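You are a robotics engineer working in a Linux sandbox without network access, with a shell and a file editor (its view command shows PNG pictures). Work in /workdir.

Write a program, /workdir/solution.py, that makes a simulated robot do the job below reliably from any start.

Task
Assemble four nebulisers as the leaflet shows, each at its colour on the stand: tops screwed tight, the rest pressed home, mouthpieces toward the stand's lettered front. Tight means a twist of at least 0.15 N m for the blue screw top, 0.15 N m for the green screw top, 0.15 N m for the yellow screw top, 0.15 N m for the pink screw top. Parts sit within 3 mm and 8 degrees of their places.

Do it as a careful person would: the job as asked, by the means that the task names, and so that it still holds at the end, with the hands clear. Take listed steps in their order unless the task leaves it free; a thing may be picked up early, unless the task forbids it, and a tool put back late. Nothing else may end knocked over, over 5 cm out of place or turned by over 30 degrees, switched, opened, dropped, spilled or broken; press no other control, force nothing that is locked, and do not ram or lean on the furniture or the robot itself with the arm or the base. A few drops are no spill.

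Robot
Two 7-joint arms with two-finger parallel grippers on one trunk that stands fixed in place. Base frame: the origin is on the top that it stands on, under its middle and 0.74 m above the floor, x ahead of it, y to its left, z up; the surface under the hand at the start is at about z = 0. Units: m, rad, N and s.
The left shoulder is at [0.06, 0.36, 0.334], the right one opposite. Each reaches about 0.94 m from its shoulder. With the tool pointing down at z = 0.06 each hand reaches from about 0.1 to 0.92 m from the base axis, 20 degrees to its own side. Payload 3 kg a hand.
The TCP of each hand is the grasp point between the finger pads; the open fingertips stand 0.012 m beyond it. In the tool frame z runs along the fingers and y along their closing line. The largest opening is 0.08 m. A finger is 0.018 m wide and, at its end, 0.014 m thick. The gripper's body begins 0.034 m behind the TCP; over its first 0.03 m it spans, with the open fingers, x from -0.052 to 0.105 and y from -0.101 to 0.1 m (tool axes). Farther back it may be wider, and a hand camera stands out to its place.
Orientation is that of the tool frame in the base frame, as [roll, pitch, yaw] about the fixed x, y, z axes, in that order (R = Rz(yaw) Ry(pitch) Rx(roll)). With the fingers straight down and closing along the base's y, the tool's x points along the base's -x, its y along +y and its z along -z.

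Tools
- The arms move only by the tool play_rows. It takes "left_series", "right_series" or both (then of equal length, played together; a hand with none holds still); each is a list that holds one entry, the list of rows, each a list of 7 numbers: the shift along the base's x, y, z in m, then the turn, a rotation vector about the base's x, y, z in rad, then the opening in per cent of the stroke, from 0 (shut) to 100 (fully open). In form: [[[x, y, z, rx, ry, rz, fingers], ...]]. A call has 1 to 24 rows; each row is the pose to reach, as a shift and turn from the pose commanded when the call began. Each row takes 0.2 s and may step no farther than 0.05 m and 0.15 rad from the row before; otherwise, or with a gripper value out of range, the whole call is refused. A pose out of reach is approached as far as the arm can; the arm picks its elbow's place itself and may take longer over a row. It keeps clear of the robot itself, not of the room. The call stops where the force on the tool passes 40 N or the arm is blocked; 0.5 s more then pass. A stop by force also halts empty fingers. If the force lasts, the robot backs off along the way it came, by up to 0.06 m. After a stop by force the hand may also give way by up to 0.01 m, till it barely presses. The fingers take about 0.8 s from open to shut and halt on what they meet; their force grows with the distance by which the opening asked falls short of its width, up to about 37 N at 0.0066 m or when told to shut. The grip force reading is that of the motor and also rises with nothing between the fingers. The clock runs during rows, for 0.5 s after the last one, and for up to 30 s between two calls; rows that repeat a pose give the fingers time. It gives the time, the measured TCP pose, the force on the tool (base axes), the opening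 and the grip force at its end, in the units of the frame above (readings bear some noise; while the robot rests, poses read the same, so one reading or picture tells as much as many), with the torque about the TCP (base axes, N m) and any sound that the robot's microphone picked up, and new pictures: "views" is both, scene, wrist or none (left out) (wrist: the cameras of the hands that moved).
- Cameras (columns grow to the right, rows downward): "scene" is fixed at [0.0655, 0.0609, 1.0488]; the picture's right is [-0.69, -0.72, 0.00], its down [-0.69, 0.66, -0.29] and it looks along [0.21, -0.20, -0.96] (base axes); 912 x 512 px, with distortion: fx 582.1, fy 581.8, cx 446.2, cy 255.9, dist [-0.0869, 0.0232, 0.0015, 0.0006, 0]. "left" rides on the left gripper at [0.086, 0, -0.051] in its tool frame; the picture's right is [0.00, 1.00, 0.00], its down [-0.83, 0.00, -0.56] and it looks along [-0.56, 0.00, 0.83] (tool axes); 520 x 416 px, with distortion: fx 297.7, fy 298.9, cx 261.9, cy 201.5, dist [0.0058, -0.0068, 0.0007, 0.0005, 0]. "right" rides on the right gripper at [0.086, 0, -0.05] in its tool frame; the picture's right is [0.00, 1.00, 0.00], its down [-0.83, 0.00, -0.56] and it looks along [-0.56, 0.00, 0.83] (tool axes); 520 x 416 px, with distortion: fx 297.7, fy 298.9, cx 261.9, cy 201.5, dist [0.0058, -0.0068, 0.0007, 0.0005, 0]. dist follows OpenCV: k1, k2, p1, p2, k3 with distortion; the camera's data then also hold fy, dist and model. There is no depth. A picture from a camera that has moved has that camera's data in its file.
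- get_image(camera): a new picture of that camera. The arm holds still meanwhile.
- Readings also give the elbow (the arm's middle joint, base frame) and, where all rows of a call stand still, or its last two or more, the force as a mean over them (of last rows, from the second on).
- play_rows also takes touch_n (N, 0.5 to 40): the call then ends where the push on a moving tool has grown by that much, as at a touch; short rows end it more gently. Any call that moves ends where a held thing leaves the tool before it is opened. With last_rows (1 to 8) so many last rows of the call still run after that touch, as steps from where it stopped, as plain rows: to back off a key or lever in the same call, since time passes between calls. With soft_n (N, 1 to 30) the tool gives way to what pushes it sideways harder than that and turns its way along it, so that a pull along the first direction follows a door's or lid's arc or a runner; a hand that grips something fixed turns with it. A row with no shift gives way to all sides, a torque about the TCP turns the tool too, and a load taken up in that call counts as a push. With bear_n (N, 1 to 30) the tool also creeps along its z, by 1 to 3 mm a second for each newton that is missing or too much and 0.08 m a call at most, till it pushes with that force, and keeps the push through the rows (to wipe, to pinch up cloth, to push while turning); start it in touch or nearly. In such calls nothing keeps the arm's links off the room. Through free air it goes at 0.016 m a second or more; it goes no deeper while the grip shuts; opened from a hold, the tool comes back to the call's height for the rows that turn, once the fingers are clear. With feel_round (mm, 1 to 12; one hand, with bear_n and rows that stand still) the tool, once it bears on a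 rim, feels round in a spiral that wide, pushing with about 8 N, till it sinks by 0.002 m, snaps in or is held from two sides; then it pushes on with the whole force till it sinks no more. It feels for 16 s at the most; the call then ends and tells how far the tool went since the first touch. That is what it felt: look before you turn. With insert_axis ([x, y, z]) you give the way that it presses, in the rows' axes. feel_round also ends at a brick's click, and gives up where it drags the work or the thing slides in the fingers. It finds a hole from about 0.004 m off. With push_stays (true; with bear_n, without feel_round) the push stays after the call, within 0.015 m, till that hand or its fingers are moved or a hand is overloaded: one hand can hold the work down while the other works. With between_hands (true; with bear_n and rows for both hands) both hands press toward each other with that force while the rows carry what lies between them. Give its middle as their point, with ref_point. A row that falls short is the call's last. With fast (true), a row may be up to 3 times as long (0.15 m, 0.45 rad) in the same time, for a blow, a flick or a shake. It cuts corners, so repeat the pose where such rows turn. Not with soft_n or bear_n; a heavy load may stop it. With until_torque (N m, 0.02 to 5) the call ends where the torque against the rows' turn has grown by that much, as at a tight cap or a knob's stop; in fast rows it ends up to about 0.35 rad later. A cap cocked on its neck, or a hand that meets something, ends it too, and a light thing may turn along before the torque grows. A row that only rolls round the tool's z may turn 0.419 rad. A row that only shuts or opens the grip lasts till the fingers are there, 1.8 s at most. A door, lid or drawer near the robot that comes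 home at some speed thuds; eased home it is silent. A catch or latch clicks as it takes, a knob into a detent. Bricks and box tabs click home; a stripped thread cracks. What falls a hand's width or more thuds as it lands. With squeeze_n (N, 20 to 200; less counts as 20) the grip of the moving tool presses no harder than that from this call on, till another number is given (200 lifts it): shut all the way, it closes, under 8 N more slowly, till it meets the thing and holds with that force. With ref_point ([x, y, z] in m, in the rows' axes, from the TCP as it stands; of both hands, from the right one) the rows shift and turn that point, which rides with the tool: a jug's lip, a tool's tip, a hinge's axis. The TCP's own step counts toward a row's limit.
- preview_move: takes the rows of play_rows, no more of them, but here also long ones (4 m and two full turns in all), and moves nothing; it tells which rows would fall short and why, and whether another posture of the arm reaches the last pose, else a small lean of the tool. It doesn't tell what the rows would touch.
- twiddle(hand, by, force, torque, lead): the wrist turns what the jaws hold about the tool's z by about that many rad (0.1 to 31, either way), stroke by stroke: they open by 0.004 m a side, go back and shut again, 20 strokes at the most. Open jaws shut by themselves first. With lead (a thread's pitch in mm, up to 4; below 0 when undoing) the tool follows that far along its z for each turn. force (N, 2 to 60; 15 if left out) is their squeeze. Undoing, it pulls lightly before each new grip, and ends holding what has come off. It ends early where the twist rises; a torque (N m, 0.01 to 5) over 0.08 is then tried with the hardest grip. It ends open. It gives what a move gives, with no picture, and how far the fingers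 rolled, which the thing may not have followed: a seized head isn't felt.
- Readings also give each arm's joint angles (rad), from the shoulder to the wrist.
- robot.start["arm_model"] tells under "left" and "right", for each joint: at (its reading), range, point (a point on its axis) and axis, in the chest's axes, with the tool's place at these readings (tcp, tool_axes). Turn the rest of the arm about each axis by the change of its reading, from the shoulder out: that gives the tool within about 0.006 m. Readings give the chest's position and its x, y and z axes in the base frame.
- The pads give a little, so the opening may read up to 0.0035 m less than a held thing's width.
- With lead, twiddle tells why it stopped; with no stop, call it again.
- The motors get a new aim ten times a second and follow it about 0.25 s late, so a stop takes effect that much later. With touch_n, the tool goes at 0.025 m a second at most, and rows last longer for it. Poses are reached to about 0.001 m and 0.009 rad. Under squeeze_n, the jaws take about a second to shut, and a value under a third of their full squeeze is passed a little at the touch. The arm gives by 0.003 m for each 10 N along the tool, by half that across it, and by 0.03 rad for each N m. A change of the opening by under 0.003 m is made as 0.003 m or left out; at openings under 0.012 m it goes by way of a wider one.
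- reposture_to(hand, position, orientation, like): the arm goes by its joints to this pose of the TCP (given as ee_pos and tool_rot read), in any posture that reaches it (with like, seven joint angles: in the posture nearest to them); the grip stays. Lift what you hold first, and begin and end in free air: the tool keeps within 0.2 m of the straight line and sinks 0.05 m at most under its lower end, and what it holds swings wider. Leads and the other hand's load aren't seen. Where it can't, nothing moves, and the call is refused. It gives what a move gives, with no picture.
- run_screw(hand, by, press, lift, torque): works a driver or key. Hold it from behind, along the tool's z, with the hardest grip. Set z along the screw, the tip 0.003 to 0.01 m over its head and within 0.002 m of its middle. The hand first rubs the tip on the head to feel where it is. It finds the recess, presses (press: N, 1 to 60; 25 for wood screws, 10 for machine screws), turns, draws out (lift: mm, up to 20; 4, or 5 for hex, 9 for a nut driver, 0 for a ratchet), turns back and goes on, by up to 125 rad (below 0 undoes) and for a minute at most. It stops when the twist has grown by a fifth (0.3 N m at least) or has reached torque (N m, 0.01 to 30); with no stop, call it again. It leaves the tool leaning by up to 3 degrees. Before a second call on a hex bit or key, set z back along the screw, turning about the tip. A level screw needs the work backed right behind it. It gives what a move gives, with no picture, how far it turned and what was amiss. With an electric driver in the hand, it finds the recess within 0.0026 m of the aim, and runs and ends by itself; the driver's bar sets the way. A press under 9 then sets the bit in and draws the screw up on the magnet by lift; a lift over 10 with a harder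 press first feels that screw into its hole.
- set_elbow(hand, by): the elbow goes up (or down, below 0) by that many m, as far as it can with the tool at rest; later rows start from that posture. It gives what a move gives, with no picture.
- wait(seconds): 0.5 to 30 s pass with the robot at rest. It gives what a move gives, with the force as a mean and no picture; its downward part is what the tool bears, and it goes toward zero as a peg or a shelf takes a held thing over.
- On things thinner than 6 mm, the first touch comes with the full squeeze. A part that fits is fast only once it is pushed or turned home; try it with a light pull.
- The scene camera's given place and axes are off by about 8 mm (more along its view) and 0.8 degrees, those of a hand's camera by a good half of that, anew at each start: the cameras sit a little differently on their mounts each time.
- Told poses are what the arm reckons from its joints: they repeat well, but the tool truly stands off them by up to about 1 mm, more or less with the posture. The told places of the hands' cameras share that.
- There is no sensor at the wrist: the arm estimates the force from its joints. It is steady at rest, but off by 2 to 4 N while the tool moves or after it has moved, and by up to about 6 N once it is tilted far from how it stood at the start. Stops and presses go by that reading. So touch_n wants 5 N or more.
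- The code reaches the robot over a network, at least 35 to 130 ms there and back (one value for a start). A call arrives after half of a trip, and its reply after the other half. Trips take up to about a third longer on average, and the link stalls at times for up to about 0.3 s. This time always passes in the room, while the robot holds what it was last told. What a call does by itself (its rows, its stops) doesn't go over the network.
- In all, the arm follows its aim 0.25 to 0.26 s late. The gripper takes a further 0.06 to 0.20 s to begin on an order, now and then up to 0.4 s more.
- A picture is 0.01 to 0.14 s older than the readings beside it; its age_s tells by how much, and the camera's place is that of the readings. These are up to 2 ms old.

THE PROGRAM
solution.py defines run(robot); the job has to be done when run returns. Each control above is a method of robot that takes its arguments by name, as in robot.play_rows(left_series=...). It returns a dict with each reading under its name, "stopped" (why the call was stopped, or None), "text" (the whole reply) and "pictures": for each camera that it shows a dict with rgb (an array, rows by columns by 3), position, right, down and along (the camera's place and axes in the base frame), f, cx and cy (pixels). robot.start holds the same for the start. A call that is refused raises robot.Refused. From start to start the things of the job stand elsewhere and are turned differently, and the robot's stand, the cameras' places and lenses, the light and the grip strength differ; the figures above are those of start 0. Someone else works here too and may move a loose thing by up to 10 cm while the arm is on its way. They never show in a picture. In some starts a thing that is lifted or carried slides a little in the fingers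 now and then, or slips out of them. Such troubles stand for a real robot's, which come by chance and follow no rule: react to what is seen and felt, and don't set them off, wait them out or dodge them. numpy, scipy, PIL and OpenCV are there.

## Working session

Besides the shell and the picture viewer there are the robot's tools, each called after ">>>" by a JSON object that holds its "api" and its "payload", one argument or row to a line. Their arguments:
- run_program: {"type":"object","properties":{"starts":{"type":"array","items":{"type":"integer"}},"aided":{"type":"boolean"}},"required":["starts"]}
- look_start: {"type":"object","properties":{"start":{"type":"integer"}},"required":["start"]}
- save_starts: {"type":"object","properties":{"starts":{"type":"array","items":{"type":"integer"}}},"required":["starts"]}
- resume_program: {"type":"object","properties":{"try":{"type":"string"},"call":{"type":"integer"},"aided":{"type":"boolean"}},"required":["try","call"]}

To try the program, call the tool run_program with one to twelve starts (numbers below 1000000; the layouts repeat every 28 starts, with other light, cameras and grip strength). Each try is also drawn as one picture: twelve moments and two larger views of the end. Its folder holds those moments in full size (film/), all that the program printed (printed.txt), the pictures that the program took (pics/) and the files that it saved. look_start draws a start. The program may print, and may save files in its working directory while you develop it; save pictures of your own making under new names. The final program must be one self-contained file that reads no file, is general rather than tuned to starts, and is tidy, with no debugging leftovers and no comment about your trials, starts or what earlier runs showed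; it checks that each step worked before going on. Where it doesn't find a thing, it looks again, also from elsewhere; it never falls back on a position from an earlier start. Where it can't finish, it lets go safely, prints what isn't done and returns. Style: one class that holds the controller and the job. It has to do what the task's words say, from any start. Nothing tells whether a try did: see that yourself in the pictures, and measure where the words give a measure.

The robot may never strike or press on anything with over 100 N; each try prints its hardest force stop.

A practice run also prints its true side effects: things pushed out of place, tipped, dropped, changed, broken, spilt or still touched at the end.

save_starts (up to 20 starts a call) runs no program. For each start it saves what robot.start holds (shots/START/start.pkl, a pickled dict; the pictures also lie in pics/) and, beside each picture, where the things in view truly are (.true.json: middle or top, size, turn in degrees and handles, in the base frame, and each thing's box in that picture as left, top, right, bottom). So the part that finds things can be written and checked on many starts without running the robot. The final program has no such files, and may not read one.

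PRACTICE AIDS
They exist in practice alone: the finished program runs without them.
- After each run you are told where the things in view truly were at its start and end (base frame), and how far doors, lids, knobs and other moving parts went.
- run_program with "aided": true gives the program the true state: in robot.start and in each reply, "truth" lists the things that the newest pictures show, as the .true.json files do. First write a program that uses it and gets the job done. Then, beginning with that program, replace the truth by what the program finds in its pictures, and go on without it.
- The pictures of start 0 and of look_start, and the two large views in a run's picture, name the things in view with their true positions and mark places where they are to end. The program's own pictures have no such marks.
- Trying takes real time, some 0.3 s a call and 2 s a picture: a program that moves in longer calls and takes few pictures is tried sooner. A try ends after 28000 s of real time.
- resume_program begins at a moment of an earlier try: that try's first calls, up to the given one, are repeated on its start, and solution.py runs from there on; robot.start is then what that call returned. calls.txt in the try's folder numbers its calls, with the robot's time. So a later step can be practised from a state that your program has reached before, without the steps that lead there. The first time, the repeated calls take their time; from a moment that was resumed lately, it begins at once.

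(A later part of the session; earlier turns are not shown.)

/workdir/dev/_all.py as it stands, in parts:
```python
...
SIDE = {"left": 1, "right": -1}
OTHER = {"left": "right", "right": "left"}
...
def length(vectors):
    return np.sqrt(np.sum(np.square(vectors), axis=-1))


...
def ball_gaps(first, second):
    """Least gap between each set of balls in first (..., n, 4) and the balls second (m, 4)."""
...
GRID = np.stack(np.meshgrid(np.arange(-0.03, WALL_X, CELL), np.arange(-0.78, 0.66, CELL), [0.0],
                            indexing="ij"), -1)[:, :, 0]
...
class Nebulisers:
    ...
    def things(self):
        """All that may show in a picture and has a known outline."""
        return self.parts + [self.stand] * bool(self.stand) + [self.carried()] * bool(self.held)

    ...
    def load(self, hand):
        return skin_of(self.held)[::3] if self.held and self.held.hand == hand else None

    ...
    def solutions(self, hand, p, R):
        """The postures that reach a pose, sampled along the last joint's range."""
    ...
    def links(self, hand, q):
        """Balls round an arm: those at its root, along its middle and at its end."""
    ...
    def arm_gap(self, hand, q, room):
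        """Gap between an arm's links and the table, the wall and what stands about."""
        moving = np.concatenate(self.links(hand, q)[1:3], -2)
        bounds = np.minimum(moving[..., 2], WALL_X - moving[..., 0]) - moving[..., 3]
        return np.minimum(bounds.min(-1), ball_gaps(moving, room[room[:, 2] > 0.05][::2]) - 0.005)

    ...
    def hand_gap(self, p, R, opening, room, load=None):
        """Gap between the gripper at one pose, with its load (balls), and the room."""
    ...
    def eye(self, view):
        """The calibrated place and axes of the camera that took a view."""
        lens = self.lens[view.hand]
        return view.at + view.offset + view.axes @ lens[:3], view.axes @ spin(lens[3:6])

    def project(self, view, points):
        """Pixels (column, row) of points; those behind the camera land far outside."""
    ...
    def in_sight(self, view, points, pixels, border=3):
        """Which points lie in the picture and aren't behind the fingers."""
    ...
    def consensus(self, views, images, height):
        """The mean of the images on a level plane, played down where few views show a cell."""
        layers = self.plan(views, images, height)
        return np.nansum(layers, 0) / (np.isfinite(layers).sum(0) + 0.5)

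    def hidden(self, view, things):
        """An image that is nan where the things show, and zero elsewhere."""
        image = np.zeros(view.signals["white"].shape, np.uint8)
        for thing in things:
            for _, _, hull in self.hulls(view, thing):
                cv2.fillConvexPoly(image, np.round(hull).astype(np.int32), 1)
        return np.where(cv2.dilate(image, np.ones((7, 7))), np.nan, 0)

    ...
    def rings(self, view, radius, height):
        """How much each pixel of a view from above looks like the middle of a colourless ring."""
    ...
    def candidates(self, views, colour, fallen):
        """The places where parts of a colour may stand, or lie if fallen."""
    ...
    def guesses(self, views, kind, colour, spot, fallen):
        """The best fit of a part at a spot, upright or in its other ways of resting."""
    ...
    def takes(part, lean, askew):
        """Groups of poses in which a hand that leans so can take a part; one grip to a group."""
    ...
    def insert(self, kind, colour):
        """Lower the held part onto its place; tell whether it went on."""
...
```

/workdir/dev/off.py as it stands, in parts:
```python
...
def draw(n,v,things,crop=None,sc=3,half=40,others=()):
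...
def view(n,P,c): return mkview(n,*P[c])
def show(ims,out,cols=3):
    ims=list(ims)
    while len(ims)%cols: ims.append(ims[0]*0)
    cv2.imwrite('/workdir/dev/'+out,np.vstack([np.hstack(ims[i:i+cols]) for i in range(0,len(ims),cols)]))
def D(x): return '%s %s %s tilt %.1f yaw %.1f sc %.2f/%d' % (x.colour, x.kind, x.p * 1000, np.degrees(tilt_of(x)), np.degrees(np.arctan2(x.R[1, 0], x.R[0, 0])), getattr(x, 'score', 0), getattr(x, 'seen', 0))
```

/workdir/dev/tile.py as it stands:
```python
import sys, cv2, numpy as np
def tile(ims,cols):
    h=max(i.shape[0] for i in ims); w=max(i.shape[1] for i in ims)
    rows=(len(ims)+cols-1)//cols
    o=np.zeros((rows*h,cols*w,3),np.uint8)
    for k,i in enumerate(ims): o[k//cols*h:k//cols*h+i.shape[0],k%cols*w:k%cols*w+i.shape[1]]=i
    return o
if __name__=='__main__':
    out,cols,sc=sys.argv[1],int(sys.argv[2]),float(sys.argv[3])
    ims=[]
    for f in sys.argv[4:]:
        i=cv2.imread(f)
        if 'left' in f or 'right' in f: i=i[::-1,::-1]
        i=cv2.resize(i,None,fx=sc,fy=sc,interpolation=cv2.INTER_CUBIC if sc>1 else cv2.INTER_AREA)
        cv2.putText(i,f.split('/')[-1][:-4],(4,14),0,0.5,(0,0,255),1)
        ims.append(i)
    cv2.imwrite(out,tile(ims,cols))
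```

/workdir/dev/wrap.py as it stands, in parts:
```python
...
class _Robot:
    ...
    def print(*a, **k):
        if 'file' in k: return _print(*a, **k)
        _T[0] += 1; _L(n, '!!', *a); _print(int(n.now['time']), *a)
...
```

View /workdir/dev/a.png

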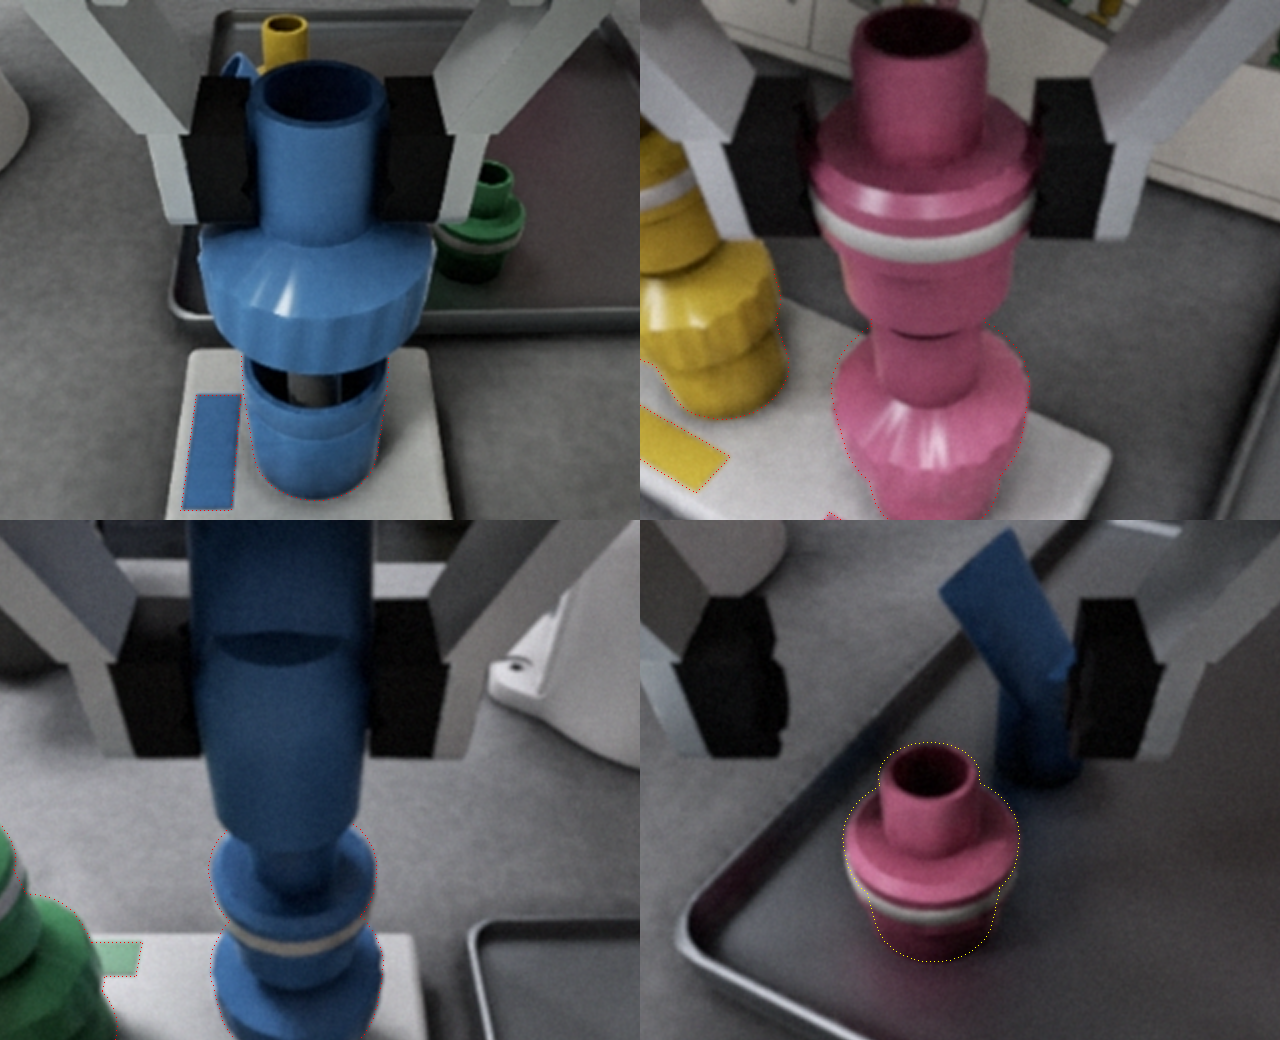

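```bash
cd /workdir && cat > /tmp/a.py <<'E'
import json,glob,numpy as np
for S in range(28):
    T={}
    for f in glob.glob(f'/workdir/shots/{S}/pics/*.true.json'):
        d=json.load(open(f)); d=d if isinstance(d,list) else d.get('things',d)
        for q in d: T[(q['name'],tuple(q['centre']))]=q
    out=[]
    for (nm,c),q in T.items():
        if any(k in nm for k in ('cone','cup','top','valve','mouth','mask')) and 'pyjama' not in nm:
            r=min(np.hypot(c[0]-0.06,c[1]-s*0.36) for s in (1,-1))
            if r<0.19 or q['foot_top_z'][0]<0.002 or q['tilt']>5: out.append('%s(%d,%d r%d z%d t%d)'%(nm.split()[0][:3]+nm.split()[-1][:4],c[0]*1000,c[1]*1000,r*1000,q['foot_top_z'][0]*1000,q['tilt']))
        if 'stand' in nm: out.insert(0,'st(%d,%d,%d)'%(c[0]*1000,c[1]*1000,q['yaw']))
    print(S,' '.join(out))
E
python /tmp/a.py; grep "way way\|REFUSED" runs/027_start7/trace.txt | cut -c1-170
```

```text
0 st(236,-189,159)
1 st(277,60,-88) jetcone(193,-297 r147 z0 t0) gremout(268,-174 r279 z4 t89)
2 st(227,99,7)
3 st(283,-102,3)
4 st(264,50,28)
5 st(275,-47,-96) jetcone(224,-490 r209 z0 t0)
6 st(275,-47,22) jetcone(191,-432 r149 z0 t0)
7 st(275,-50,-90) jetcone(114,-463 r116 z0 t0)
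8 st(272,51,-94) jetcone(249,-352 r189 z4 t0) gremout(296,-160 r309 z4 t89)
9 st(284,38,172)
10 st(282,53,-89) jetcone(178,-317 r125 z0 t0) gremout(265,-157 r288 z4 t89)
11 st(277,50,-163) jetcone(176,-430 r135 z0 t0)
12 st(264,-18,-178) jetcone(223,-341 r164 z0 t0)
13 st(287,-43,-90) jetcone(249,365 r189 z4 t0) gremout(265,-268 r224 z4 t89)
14 st(285,-52,-102) jetcone(206,-428 r161 z0 t0)
15 st(291,24,0)
16 st(234,66,18)
17 st(236,-52,137)
18 st(272,-2,176)
19 st(279,62,-89)
20 st(286,-10,-167) jetcone(263,-121 r313 z0 t0) pincup(172,-312 r121 z0 t0)
21 st(287,44,-110) jetcone(189,-367 r129 z0 t0)
22 st(289,68,29) gremout(293,-159 r307 z4 t89)
23 st(277,51,162)
24 st(261,22,-28) jetcone(287,-174 r293 z0 t0) jetcone(245,386 r186 z4 t0)
25 st(240,-5,167) jetcone(230,-219 r220 z0 t0) jetcone(218,376 r158 z4 t0) blumout(204,257 r177 z4 t0) gremout(223,-275 r183 z4 t0) yeltop(215,317 r160 z4 t0)
26 st(232,40,159)
27 st(272,63,50)
  80  106.9   way way right lean 0.00 cost 2.1+0.8 take [340.3 312.   33. ] put [277.7  62.   52.9] 
 113  166.1   way way right lean 0.00 cost 2.1+1.2 take [ 354.6 -334.1   33. ] put [276.9 -11.5  52.5] 
 142  202.1   way way left lean 0.00 cost 0.7+0.5 take [417.1 254.7  33. ] put [277. -87.  53.] 
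 170  240.3   way way right lean -0.35 cost 7.7+1.4 take [ 193.6 -392.3   33. ] put [ 278.1 -163.9   52.5] 
 203  286.2   way way right lean 0.00 cost 1.5+0.9 take [342.2 251.9  41. ] put [276.3  61.6  78.4] 
 229  317.3   way way left lean -0.20 cost 4.5+3.1 take [262.9 369.2  41. ] put [277.  -11.5  77.7] cpu 3
 243       REFUSED reposture_to left [0.38, 0.359, 0.2] [0.32, -0.52, -0.38, 2.94, -0.28, 0.71, -0.79] from [-0.24, 0.11, 0.49, 2.76, 2.7, -0.47, -0.39] it found no way t
 243       REFUSED reposture_to left [0.459, 0.383, 0.182] [0.04, -0.2, 0.05, 2.85, 1.21, 0.12, -0.59] from [-0.24, 0.11, 0.49, 2.76, 2.7, -0.47, -0.39] it found no way t
 257  361.4   way way right lean 0.00 cost 1.7+1.1 take [ 354.8 -454.3   41. ] put [276.9 -87.7  78.8] 
```

```bash
cd /workdir && cat > /tmp/a.py <<'E'
exec(open('/workdir/dev/off.py').read())
n,P=load('027_start7',330)
part=[p for p in n.parts if p.kind=='cone'][0]; print(D(part))
room=n.room()
def gaps(h,q):
    root,middle,end,gripper=n.links(h,q)
    g=(length(gripper[..., :, None, :3] - root[..., None, :, :3]) - gripper[..., 3:] - root[..., None, :, 3])
    e=(length(end[..., :, None, :3] - root[..., None, :, :3]) - end[..., 3:] - root[..., None, :, 3])
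    al=np.concatenate([middle,end,gripper],-2)
    return np.stack([g[:,:6].min((1,2)),g[:,6].min(1),e.min((1,2)),ball_gaps(al,np.vstack(n.links(OTHER[h],n.rest[OTHER[h]]))),n.arm_gap(h,q,room)],1)*1000
for h in SIDE:
  for lean in (0,0.2,-0.2,0.35,-0.35,0.5,-0.5,0.7,-0.7):
    res=[]
    for t in n.takes(part,lean,0)[0]:
        hg=n.hand_gap(t.p,t.R,t.width+0.012,room)
        q=n.solutions(h,t.p,t.R)
        if len(q) and hg>0:
            G=gaps(h,q); m=G.min(1); m=np.minimum(G[:,[0,2,3]].min(1),G[:,4]+20); k=m.argmax(); res.append((m[k],hg*1000,G[k],q[k],np.degrees(np.arctan2(-t.R[1,0],-t.R[0,0]))))
    for r in sorted(res,key=lambda r:-r[0])[:2]: print(h[0],lean,'yaw %.0f m %.0f hg %.0f'%(r[4],r[0],r[1]),r[2].round(),r[3])
v=[c for c in P if 290<c<335]; print(v)
E
python /tmp/a.py
```

```text
white cone [ 462.11 -368.82   14.07] tilt 97.2 yaw 76.9 sc 0.59/101
[291, 294, 297, 300, 303, 310, 313, 316, 319, 322, 326, 329, 332]
```

```bash
cd /workdir && grep "stock cpu" runs/027_start7/trace.txt | sed 's/{.*}//' | cut -c1-420; cat > /tmp/b.py <<'E'
exec(open('/workdir/dev/off.py').read())
n,P=load('027_start7',81)
for p in n.parts:
    if p.kind=='cone': print(D(p))
ims=[]
t=Record(kind='cone',colour='white',p=np.array([0.114,-0.463,0]),R=np.eye(3))
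for c in P:
    if c<81:
        v=view(n,P,c); px=n.project(v,t.p[None])
        if n.in_sight(v,t.p[None],px)[0]: print(c,px,v.at); ims.append(draw(n,v,[t],None,sc=1))
show(ims,'a.png',2)
E
python /tmp/b.py
```

```text
  80  106.9 stock cpu 18 None stand [277.5 -50.5  21.9] tilt 0.0 yaw -90.1 sc 0.93/571 missing []  ymas:0.94 pcup:0.93 gcup:0.90 ycup:0.89 bcup:0.88 pmas:0.88 ptop:0.83 gval:0.82 gtop:0.82 btop:0.81 yval:0.78 pval:0.77 bval:0.77 ytop:0.76 bmou:0.75 gmou:0.72 wcon:0.79 wcon:0.78 wcon:0.76 wcon:0.59(97)
 353  485.5 stock cpu 28 None stand [276.8 -50.9  20.9] tilt 0.0 yaw -90.0 sc 0.70/2303 missing []  ymas:0.95 pmas:0.95 btop:0.86 ptop:0.83 gmou:0.83 pval:0.83 ytop:0.82 gtop:0.82 gval:0.81 bmou:0.79 yval:0.72 bval:0.72 wcon:0.83
 389  541.9 stock cpu 14 None stand [276.9 -50.7  21.5] tilt 0.0 yaw -90.0 sc 0.72/1547 missing []  pmas:0.92 ymas:0.91 gval:0.87 ptop:0.87 gtop:0.83 btop:0.81 pval:0.81 gmou:0.81 ytop:0.79 bmou:0.77 yval:0.74 bval:0.71 wcon:0.60(100)
 424  591.6 stock cpu 14 None stand [276.7 -50.7  22.1] tilt 0.0 yaw -90.0 sc 0.74/1321 missing []  ymas:0.94 btop:0.88 pmas:0.85 gtop:0.85 gval:0.83 pval:0.82 ptop:0.82 ytop:0.81 yval:0.77 gmou:0.75 bmou:0.75 bval:0.71 wcon:0.67(91)
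 459  644.2 stock cpu 14 None stand [276.9 -50.9  21.4] tilt 0.0 yaw -89.9 sc 0.75/1585 missing []  ymas:0.96 pmas:0.92 ptop:0.88 gtop:0.87 gmou:0.86 gval:0.86 pval:0.85 btop:0.80 yval:0.78 bmou:0.78 ytop:0.78 bval:0.76 wcon:0.55(93)
 494  697.3 stock cpu 14 None stand [276.6 -50.4  21.9] tilt 0.0 yaw -90.0 sc 0.75/1325 missing []  ymas:0.89 gval:0.87 pmas:0.87 ytop:0.85 btop:0.84 ptop:0.83 pval:0.82 gtop:0.80 bmou:0.78 gmou:0.77 yval:0.74 bval:0.70 wcon:0.70(98)
 529  748.3 stock cpu 14 None stand [276.7 -50.6  21.6] tilt 0.0 yaw -90.0 sc 0.70/1584 missing []  ymas:0.95 pmas:0.94 ptop:0.86 btop:0.83 gmou:0.83 pval:0.80 gtop:0.80 bmou:0.80 gval:0.79 ytop:0.76 yval:0.76 bval:0.74 wcon:0.54(93)
white cone [ 354.85 -454.28    3.  ] tilt 0.0 yaw 0.0 sc 0.79/160
white cone [342.21 251.87   3.  ] tilt 0.0 yaw 90.0 sc 0.78/200
white cone [262.86 369.15   3.  ] tilt 0.0 yaw 180.0 sc 0.76/165
white cone [ 462.11 -368.82   14.07] tilt 97.2 yaw 76.9 sc 0.59/101
31 [[509.61  47.71]] [ 0.42 -0.27  0.36]
34 [[503.67 127.04]] [ 0.42 -0.53  0.36]
37 [[314.2  118.11]] [ 0.22 -0.53  0.36]
40 [[165.29  49.49]] [ 0.22 -0.27  0.36]
```

View /workdir/dev/a.png

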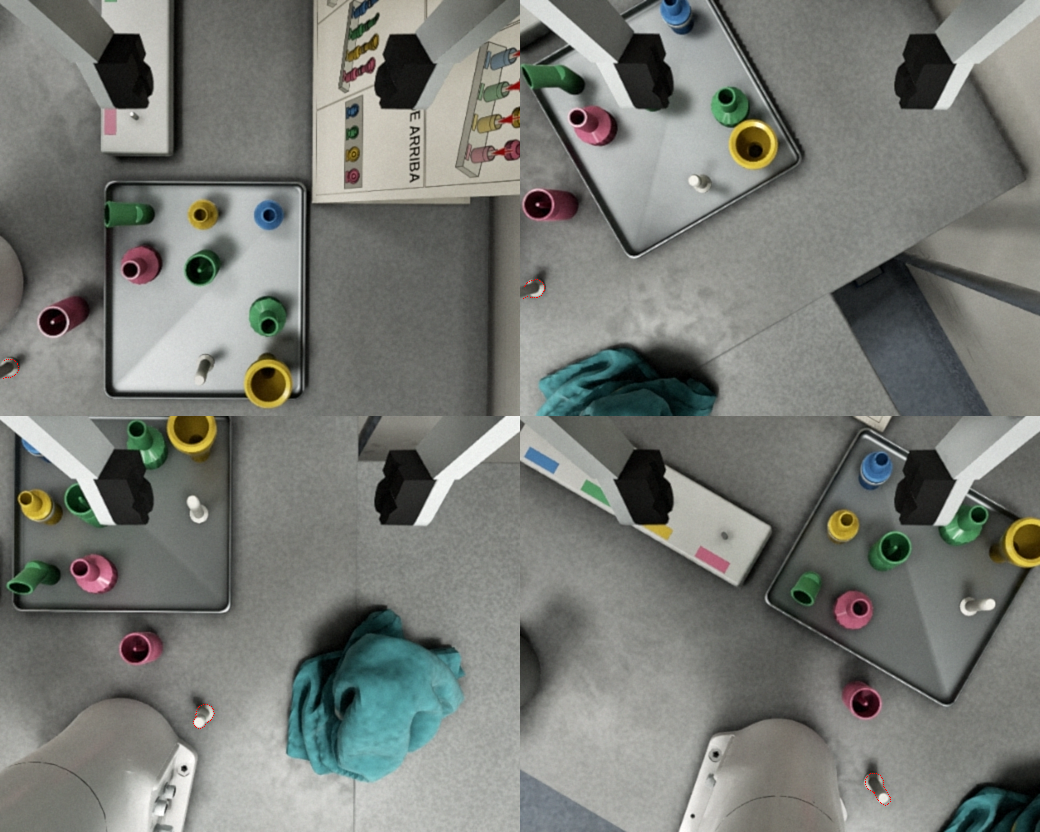

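```bash
cd /workdir && cat > /tmp/b.py <<'E'
exec(open('/workdir/dev/off.py').read())
for run,lo,hi in (('027_start7',0,42),('027_start7',354,389),('027_start7',390,424)):
    n,P=load(run,hi+45 if lo==0 else hi)
    V=[view(n,P,c) for c in P if lo<c<=hi]
    n.parts=[p for p in n.parts if p.kind!='cone']
    known=[n.hidden(v,n.things()) for v in V]
    score = sum(n.consensus(V, [n.rings(v, radius, height) + gone for v, gone in zip(V, known)], height) for radius, height in ((0.0063, 0.038), (0.0107, 0.004)))
    near=length(GRID-[0.114,-0.463,0])<0.008; print('score at',score[near].max())
    for s in n.candidates(V,'white',False):
        i=(length(GRID-s)).argmin(); print(s*1000,score.flat[i].round(2),[D(g) for g in n.guesses(V,'cone','white',s,False)])
    print([D(g) for g in n.guesses(V,'cone','white',np.array([0.114,-0.463,0]),False)])
E
python /tmp/b.py
```

```text
score at 0.8353458669450547
[264. 369.   0.] 1.14 ['white cone [262.69 369.34   3.  ] tilt 0.0 yaw -90.0 sc 0.79/165']
[342. 252.   0.] 1.11 ['white cone [342.13 252.02   3.  ] tilt 0.0 yaw 90.0 sc 0.79/199']
[ 354. -456.    0.] 1.08 ['white cone [ 354.66 -454.47    3.  ] tilt 0.0 yaw -0.0 sc 0.77/160']
[279. -87.   0.] 0.94 ['white cone [276.5  -92.01  22.  ] tilt 0.0 yaw -90.0 sc 0.31/65']
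[279. -15.   0.] 0.85 ['white cone [280.27 -20.8   22.  ] tilt 0.0 yaw -90.0 sc 0.21/61']
[ 114. -462.    0.] 0.84 ['white cone [ 115.77 -457.91    3.  ] tilt 0.0 yaw 90.0 sc 0.53/106']
[ 132. -450.    0.] 0.59 ['white cone [ 131.74 -454.52    3.  ] tilt 0.0 yaw -90.0 sc 0.30/153']
[-15. 432.   0.] 0.59 []
[ 279. -162.    0.] 0.54 ['white cone [ 284.91 -163.32   22.  ] tilt 0.0 yaw 0.0 sc 0.19/113']
[  6. 432.   0.] 0.52 []
['white cone [ 115.75 -457.93    3.  ] tilt 0.0 yaw 90.0 sc 0.57/106']
score at 0.8767910003662109
[ 114. -462.    0.] 0.88 ['white cone [ 115.51 -457.93    3.  ] tilt 0.0 yaw 90.0 sc 0.52/106']
[243.  90.   0.] 0.55 ['white cone [245.45  94.21  22.  ] tilt 0.0 yaw 0.0 sc 0.34/148']
[ 129. -450.    0.] 0.53 ['white cone [ 123.2 -451.9    3. ] tilt 0.0 yaw 180.0 sc 0.31/109']
['white cone [ 115.52 -457.96    3.  ] tilt 0.0 yaw 90.0 sc 0.53/106']
score at 0.8560749424828423
[ 114. -462.    0.] 0.86 ['white cone [ 117.87 -462.89    3.  ] tilt 0.0 yaw -0.0 sc 0.46/133']
[ 132. -450.    0.] 0.56 ['white cone [ 131.47 -454.25    3.  ] tilt 0.0 yaw -90.0 sc 0.36/155']
[-21. 432.   0.] 0.53 []
[  6. 432.   0.] 0.52 []
['white cone [ 114.03 -461.73    3.  ] tilt 0.0 yaw 90.0 sc 0.75/131']
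```

```bash
cd /workdir; wc -l src/*.py dev/*.py; cat src/00_head.py src/05_things.py src/10_init.py
```

```text
    95 src/00_head.py
   104 src/05_things.py
    59 src/10_init.py
   280 src/20_motion.py
   194 src/30_fit.py
   202 src/40_find.py
    71 src/50_survey.py
   146 src/60_ways.py
   288 src/70_job.py
  1439 dev/_all.py
    73 dev/ba0.py
   113 dev/base.py
    17 dev/e1.py
    15 dev/e10.py
    18 dev/e11.py
    22 dev/e2.py
    20 dev/e3.py
    19 dev/e4.py
    12 dev/e5.py
     8 dev/e6.py
    15 dev/e7.py
    22 dev/e8.py
    13 dev/e9.py
    28 dev/hand.py
    21 dev/kin0.py
     9 dev/mont.py
    53 dev/off.py
    31 dev/p1.py
    19 dev/p2.py
     7 dev/p3.py
    14 dev/res.py
    13 dev/see.py
    10 dev/t.py
    17 dev/tile.py
    16 dev/v1.py
    25 dev/v10.py
    14 dev/v11.py
    25 dev/v2.py
    21 dev/v3.py
    39 dev/v4.py
    19 dev/v5.py
    22 dev/v6.py
    24 dev/v7.py
    17 dev/v8.py
    20 dev/v9.py
    85 dev/wrap.py
    12 dev/x1.py
    40 dev/x2.py
    27 dev/x3.py
    26 dev/x4.py
    23 dev/x5.py
  3922 total
"""Assemble four nebulisers on their stand, in the order of the leaflet.

The hand cameras are calibrated on the stand's labels. Parts are found by
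fitting their outlines to the pictures, and every move is checked against a
model of the arms and of what stands on the table.
"""
import heapq
from collections import Counter, deque
from functools import partial
from itertools import combinations
from types import SimpleNamespace as Record

import cv2
import numpy as np
from scipy import ndimage
from scipy.spatial.transform import Rotation
from scipy.stats import theilslopes

# ---- The robot (metres, radians) ----
SIDE = {"left": 1, "right": -1}
OTHER = {"left": "right", "right": "left"}
SHOULDER = {hand: np.array([0.06, 0.36 * side, 0.334]) for hand, side in SIDE.items()}
JOINT_SIGN = {"left": np.array([-1, 1, -1, 1, -1, 1, -1.0]), "right": np.ones(7)}
UPPER_ARM = np.array([0.0825, 0, 0.316])
FOREARM = np.array([-0.0825, 0, 0.384])
WRIST_TO_TCP = np.array([-0.088, 0, 0.207])
DOWN = np.diag([-1.0, 1.0, -1.0])
UP = np.array([0, 0, 1.0])
STROKE = 0.08
CAMERA_AT = np.array([0.086, 0, -0.05])
CAMERA_LEAN = 0.597
# Boxes (low corner, high corner) in the tool frame; a finger's y counts from its pad.
HAND_BOXES = np.array([
    [[-0.023, -0.102, -0.070], [0.023, 0.102, -0.034]],
    [[-0.033, -0.102, -0.100], [0.033, 0.102, -0.070]],
    [[-0.046, -0.090, -0.140], [0.046, 0.090, -0.100]],
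    [[-0.053, -0.021, -0.086], [-0.020, 0.021, -0.044]],
    [[0.030, -0.007, -0.095], [0.070, 0.007, -0.062]],
    [[0.070, -0.014, -0.079], [0.106, 0.014, -0.045]]])
FINGER_BOXES = np.array([
    [[-0.009, 0.000, -0.009], [0.009, 0.015, 0.012]],
    [[-0.010, 0.003, -0.021], [0.010, 0.021, -0.009]],
    [[-0.011, 0.006, -0.034], [0.011, 0.027, -0.021]]])
# Balls (x, y, z, radius) round the camera mast between the arms.
MAST = np.array([[0, 0, 0.03, 0.045], [0.035, 0, 0.08, 0.035]]
                + [[-0.15 * z, 0, z, 0.025] for z in np.arange(0.1, 0.95, 0.04)])
SHORT_LEG = 0.5
WALL_X = 0.64
EASEL_X = 0.46
# How far a camera may be off: its place, its turn, focal length, middle, and the bias of edges in pixels.
LENS_PLAY = [0.005] * 3 + [0.01] * 3 + [0.01, 2.5, 2.5, 0.5]
OFFSET_PLAY = 0.0004


def turn(axis, angle):
    """Rotation matrices about the x, y or z axis, for one angle or many."""
    angle = np.asarray(angle, float)
    i, j = {"x": (1, 2), "y": (2, 0), "z": (0, 1)}[axis]
    matrix = np.tile(np.eye(3), angle.shape + (1, 1))
    matrix[..., i, i] = matrix[..., j, j] = np.cos(angle)
    matrix[..., j, i] = np.sin(angle)
    matrix[..., i, j] = -np.sin(angle)
    return matrix


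def spin(vector):
    return Rotation.from_rotvec(vector).as_matrix()


def rotvec(matrix):
    return Rotation.from_matrix(matrix).as_rotvec()


def length(vectors):
    return np.sqrt(np.sum(np.square(vectors), axis=-1))


def tool(yaw, lean=0.0):
    """Fingers down, the hand leaning over toward yaw; a positive lean raises the camera."""
    return turn("z", yaw) @ turn("y", lean) @ DOWN


def ball_gaps(first, second):
    """Least gap between each set of balls in first (..., n, 4) and the balls second (m, 4)."""
    if not len(second):
        return np.ones(first.shape[:-2])
    a, b = first[..., :3], second[:, :3]
    square = (a * a).sum(-1)[..., None] + (b * b).sum(-1) - 2 * a @ b.T
    return (np.sqrt(np.maximum(square, 0)) - first[..., 3:] - second[:, 3]).min(axis=(-2, -1))


def balls(points, radius):
    points = np.reshape(points, (-1, 3))
    return np.column_stack([points, np.full(len(points), radius)])



# ---- The things ----
HUES = {"blue": 214, "green": 131, "yellow": 47, "pink": 343}
COLOURS = tuple(HUES)
TRAY_FLOOR = 0.004
SLAB_TOP = 0.022
PEG_TOP = 0.0345
PEGS = {colour: np.array([0.075 * (i - 1.5), 0, 0]) for i, colour in enumerate(COLOURS)}
CIRCLE = turn("z", np.arange(32) * np.pi / 16)[:, :, 0]


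def lathe(*profile):
    """A convex piece turned from (height, radius) pairs in millimetres."""
    return np.vstack([radius * CIRCLE + height * UP for height, radius in profile]) / 1000


def label(colour):
    corners = np.array([[-1, -1, 0], [1, -1, 0], [1, 1, 0], [-1, 1, 0]])
    return PEGS[colour] + [0, -0.03, 0.0004] + corners * [0.01975, 0.0069, 0]


SPOUT = lathe((0, 12.8), (32, 12.8)) * [1, 0.65, 1] @ turn("x", 0.75).T + 0.0224 * UP
# Each part as convex pieces, with its foot at the origin and its axis along z.
SHAPES = {
    "cup": [lathe((0, 16.5), (2.5, 18), (30, 18), (40.3, 17.5))],
    "cone": [lathe((0, 10.7), (3.5, 10.7)), lathe((3.5, 6.6), (36, 6.6), (38, 5.8))],
    "top": [lathe((0, 21.8), (15.3, 21.8), (21, 10.9)), lathe((21, 10.9), (40.5, 10.9))],
    "valve": [lathe((0, 13.5), (15, 14.5)), lathe((21.5, 17), (25.3, 17)), lathe((25.3, 8.8), (39, 8.8))],
    "mouthpiece": [lathe((0, 13), (23.7, 13), (29.7, 9.5)), SPOUT],
    "mask": [lathe((0, 13), (18, 13)), lathe((18, 13), (38.4, 24)), lathe((38.4, 26), (43.7, 26.1), (46, 22))],
    "stand": [label(colour) for colour in COLOURS]}
MIDDLES = {kind: (np.vstack(pieces).min(0) + np.vstack(pieces).max(0)) / 2 for kind, pieces in SHAPES.items()}
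# The ways a part can rest besides upright: its tilt, and its roll about its own axis, in degrees.
RESTS = {
    "cup": [(90, 0), (180, 0)],
    "cone": [(97, 0), (180, 0)],
    "top": [(90, 0), (113, 0), (180, 0)],
    "valve": [(88, 0), (110, 0), (180, 0)],
    "mouthpiece": [(90, 0), (90, 180), (70, 90), (90, -90), (133, -90)],
    "mask": [(71, 0), (180, 0)]}
ENDS = {"blue": "mouthpiece", "green": "mouthpiece", "yellow": "mask", "pink": "mask"}
# The leaflet's steps, as the kind of part and the colour of its place.
STEPS = ([(kind, colour) for kind in ("cup", "cone", "top", "valve") for colour in COLOURS]
         + [(kind, colour) for colour, kind in ENDS.items()])
# Heights above the table of a seated part's foot, and of the tip that it goes over.
SEATS = {"cup": 0.022, "cone": 0.040, "top": 0.052, "valve": 0.078, "mouthpiece": 0.104, "mask": 0.104}
MOUTHS = {"cup": PEG_TOP, "cone": 0.063, "top": 0.078, "valve": 0.093, "mouthpiece": 0.117, "mask": 0.117}
# Where the fingers take a part, as height above its foot and width: standing, and fallen over.
GRIPS = {"cup": (0.030, 0.036), "cone": (0.038, 0.013), "top": (0.034, 0.022), "valve": (0.026, 0.034),
         "mouthpiece": (0.025, 0.026), "mask": (0.043, 0.052)}
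FALLEN_GRIPS = {"cup": [(0.025, 0.036)], "cone": [(0.025, 0.013)], "top": [(0.031, 0.022), (0.008, 0.044)],
                "valve": [(0.021, 0.034)], "mouthpiece": [(0.015, 0.026), (0.011, 0.026)],
                "mask": [(0.041, 0.052), (0.009, 0.026)]}
SKIRT_GRIP = (0.011, 0.044)
THREAD = 0.004
TWIST = 0.3
YAWS = np.arange(24) * np.pi / 12
CELL = 0.003
GRID = np.stack(np.meshgrid(np.arange(-0.03, WALL_X, CELL), np.arange(-0.78, 0.66, CELL), [0.0],
                            indexing="ij"), -1)[:, :, 0]


def lattice(*ranges):
    return np.stack(np.meshgrid(*[np.linspace(*each) for each in ranges]), -1).reshape(-1, len(ranges))


def skin(pieces):
    """Small balls spread over the surface of turned pieces."""
    points = []
    for piece in pieces:
        rings = piece.reshape(-1, len(CIRCLE), 3)[:, ::2]
        for low, high in zip(rings, rings[1:]):
            points += list(np.linspace(low, high, 2 + int(length(high - low).max() / 0.009)))
    return balls(np.unique(np.round(np.vstack(points), 4), axis=0), 0.0005)


SKINS = {kind: skin(pieces) for kind, pieces in SHAPES.items() if kind != "stand"}
SKINS["stand"] = balls(np.vstack([lattice((-0.152, 0.152, 30), (-0.04, 0.035, 8), (-0.003, -0.003, 1)),
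                                  lattice((-0.1125, 0.1125, 4), (0, 0, 1), (0.004, 0.01, 2))]), 0.003)


def skin_of(thing):
    return np.column_stack([SKINS[thing.kind][:, :3] @ thing.R.T + thing.p, SKINS[thing.kind][:, 3]])


def middle_of(thing):
    return thing.p + thing.R @ MIDDLES[thing.kind]


def tilt_of(thing):
    return np.arccos(np.clip(thing.R[2, 2], -1, 1))


def moved(thing, p, R):
    return Record(**{**vars(thing), "p": p, "R": R})


def resting(kind, colour, spot, R):
    """A part turned by R that rests with its lower portion round a spot."""
    points = SKINS[kind][:, :3] @ R.T
    lowest = points[:, 2].min()
    low = points[points[:, 2] < lowest + 0.022]
    return Record(kind=kind, colour=colour, p=spot - np.append(low[:, :2].mean(0), lowest), R=R)


class Nebulisers:
    """The controller of both arms, and the job."""

    def __init__(self, robot):
        self.robot = robot
        self.now = robot.start
        self.sounds = ""
        self.limits = {hand: np.array(robot.start["arm_model"][hand]["range"]).T for hand in SIDE}
        self.rest = {hand: np.array([-0.9, -0.35, 0, 2.5, 0, 1.0, -0.8]) for hand in SIDE}
        self.trail = {hand: deque(maxlen=6) for hand in SIDE}
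        self.opening = {hand: STROKE for hand in SIDE}
        self.lens = {hand: np.zeros(10) for hand in SIDE}
        self.casts = {hand: [np.ones(3)] for hand in SIDE}
        self.stale = True
        self.shunned = []
        self.stand = None
        self.parts = []
        self.seated = []
        self.held = None
        self.leaflet = self.easel(np.array([EASEL_X, -0.5, 0]), np.array([EASEL_X, 0.4, 0]))
        self.clutter = np.zeros((0, 4))
        self.level = np.zeros(GRID.shape[:2], bool)

    # ---- What stands where ----

    @staticmethod
    def easel(first, second):
        """Balls over a leaflet that leans back from an edge on the table."""
        share, rise = lattice((0, 1, 2 + int(length(second - first) / 0.016)), (0, 0.32, 21)).T
        return balls(first + np.outer(share, second - first) + np.outer(rise, [0.5, 0, 0.866]), 0.006)

    def place_of(self, kind, colour, stand=None):
        """A part as it sits when it is home."""
        stand = stand or self.stand
        return Record(kind=kind, colour="white" if kind == "cone" else colour, R=stand.R,
                      p=stand.p + stand.R @ PEGS[colour] + (SEATS[kind] - SLAB_TOP) * UP)

    def things(self):
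        """All that may show in a picture and has a known outline."""
        return self.parts + [self.stand] * bool(self.stand) + [self.carried()] * bool(self.held)

    def carried(self):
        """The held part in the base frame, or None."""
        if self.held:
            p, R = self.pose(self.held.hand)
            return moved(self.held, p + R @ self.held.p, R @ self.held.R)
        return None

    def load(self, hand):
        return skin_of(self.held)[::3] if self.held and self.held.hand == hand else None

    def room(self, without=None):
        """Balls round everything that the arms must not touch."""
        things = [part for part in self.parts if part is not without]
        if self.stand:
            things += [self.stand] + [self.place_of(*step) for step in self.seated]
        return np.vstack([self.leaflet, self.clutter] + [skin_of(thing) for thing in things])
```

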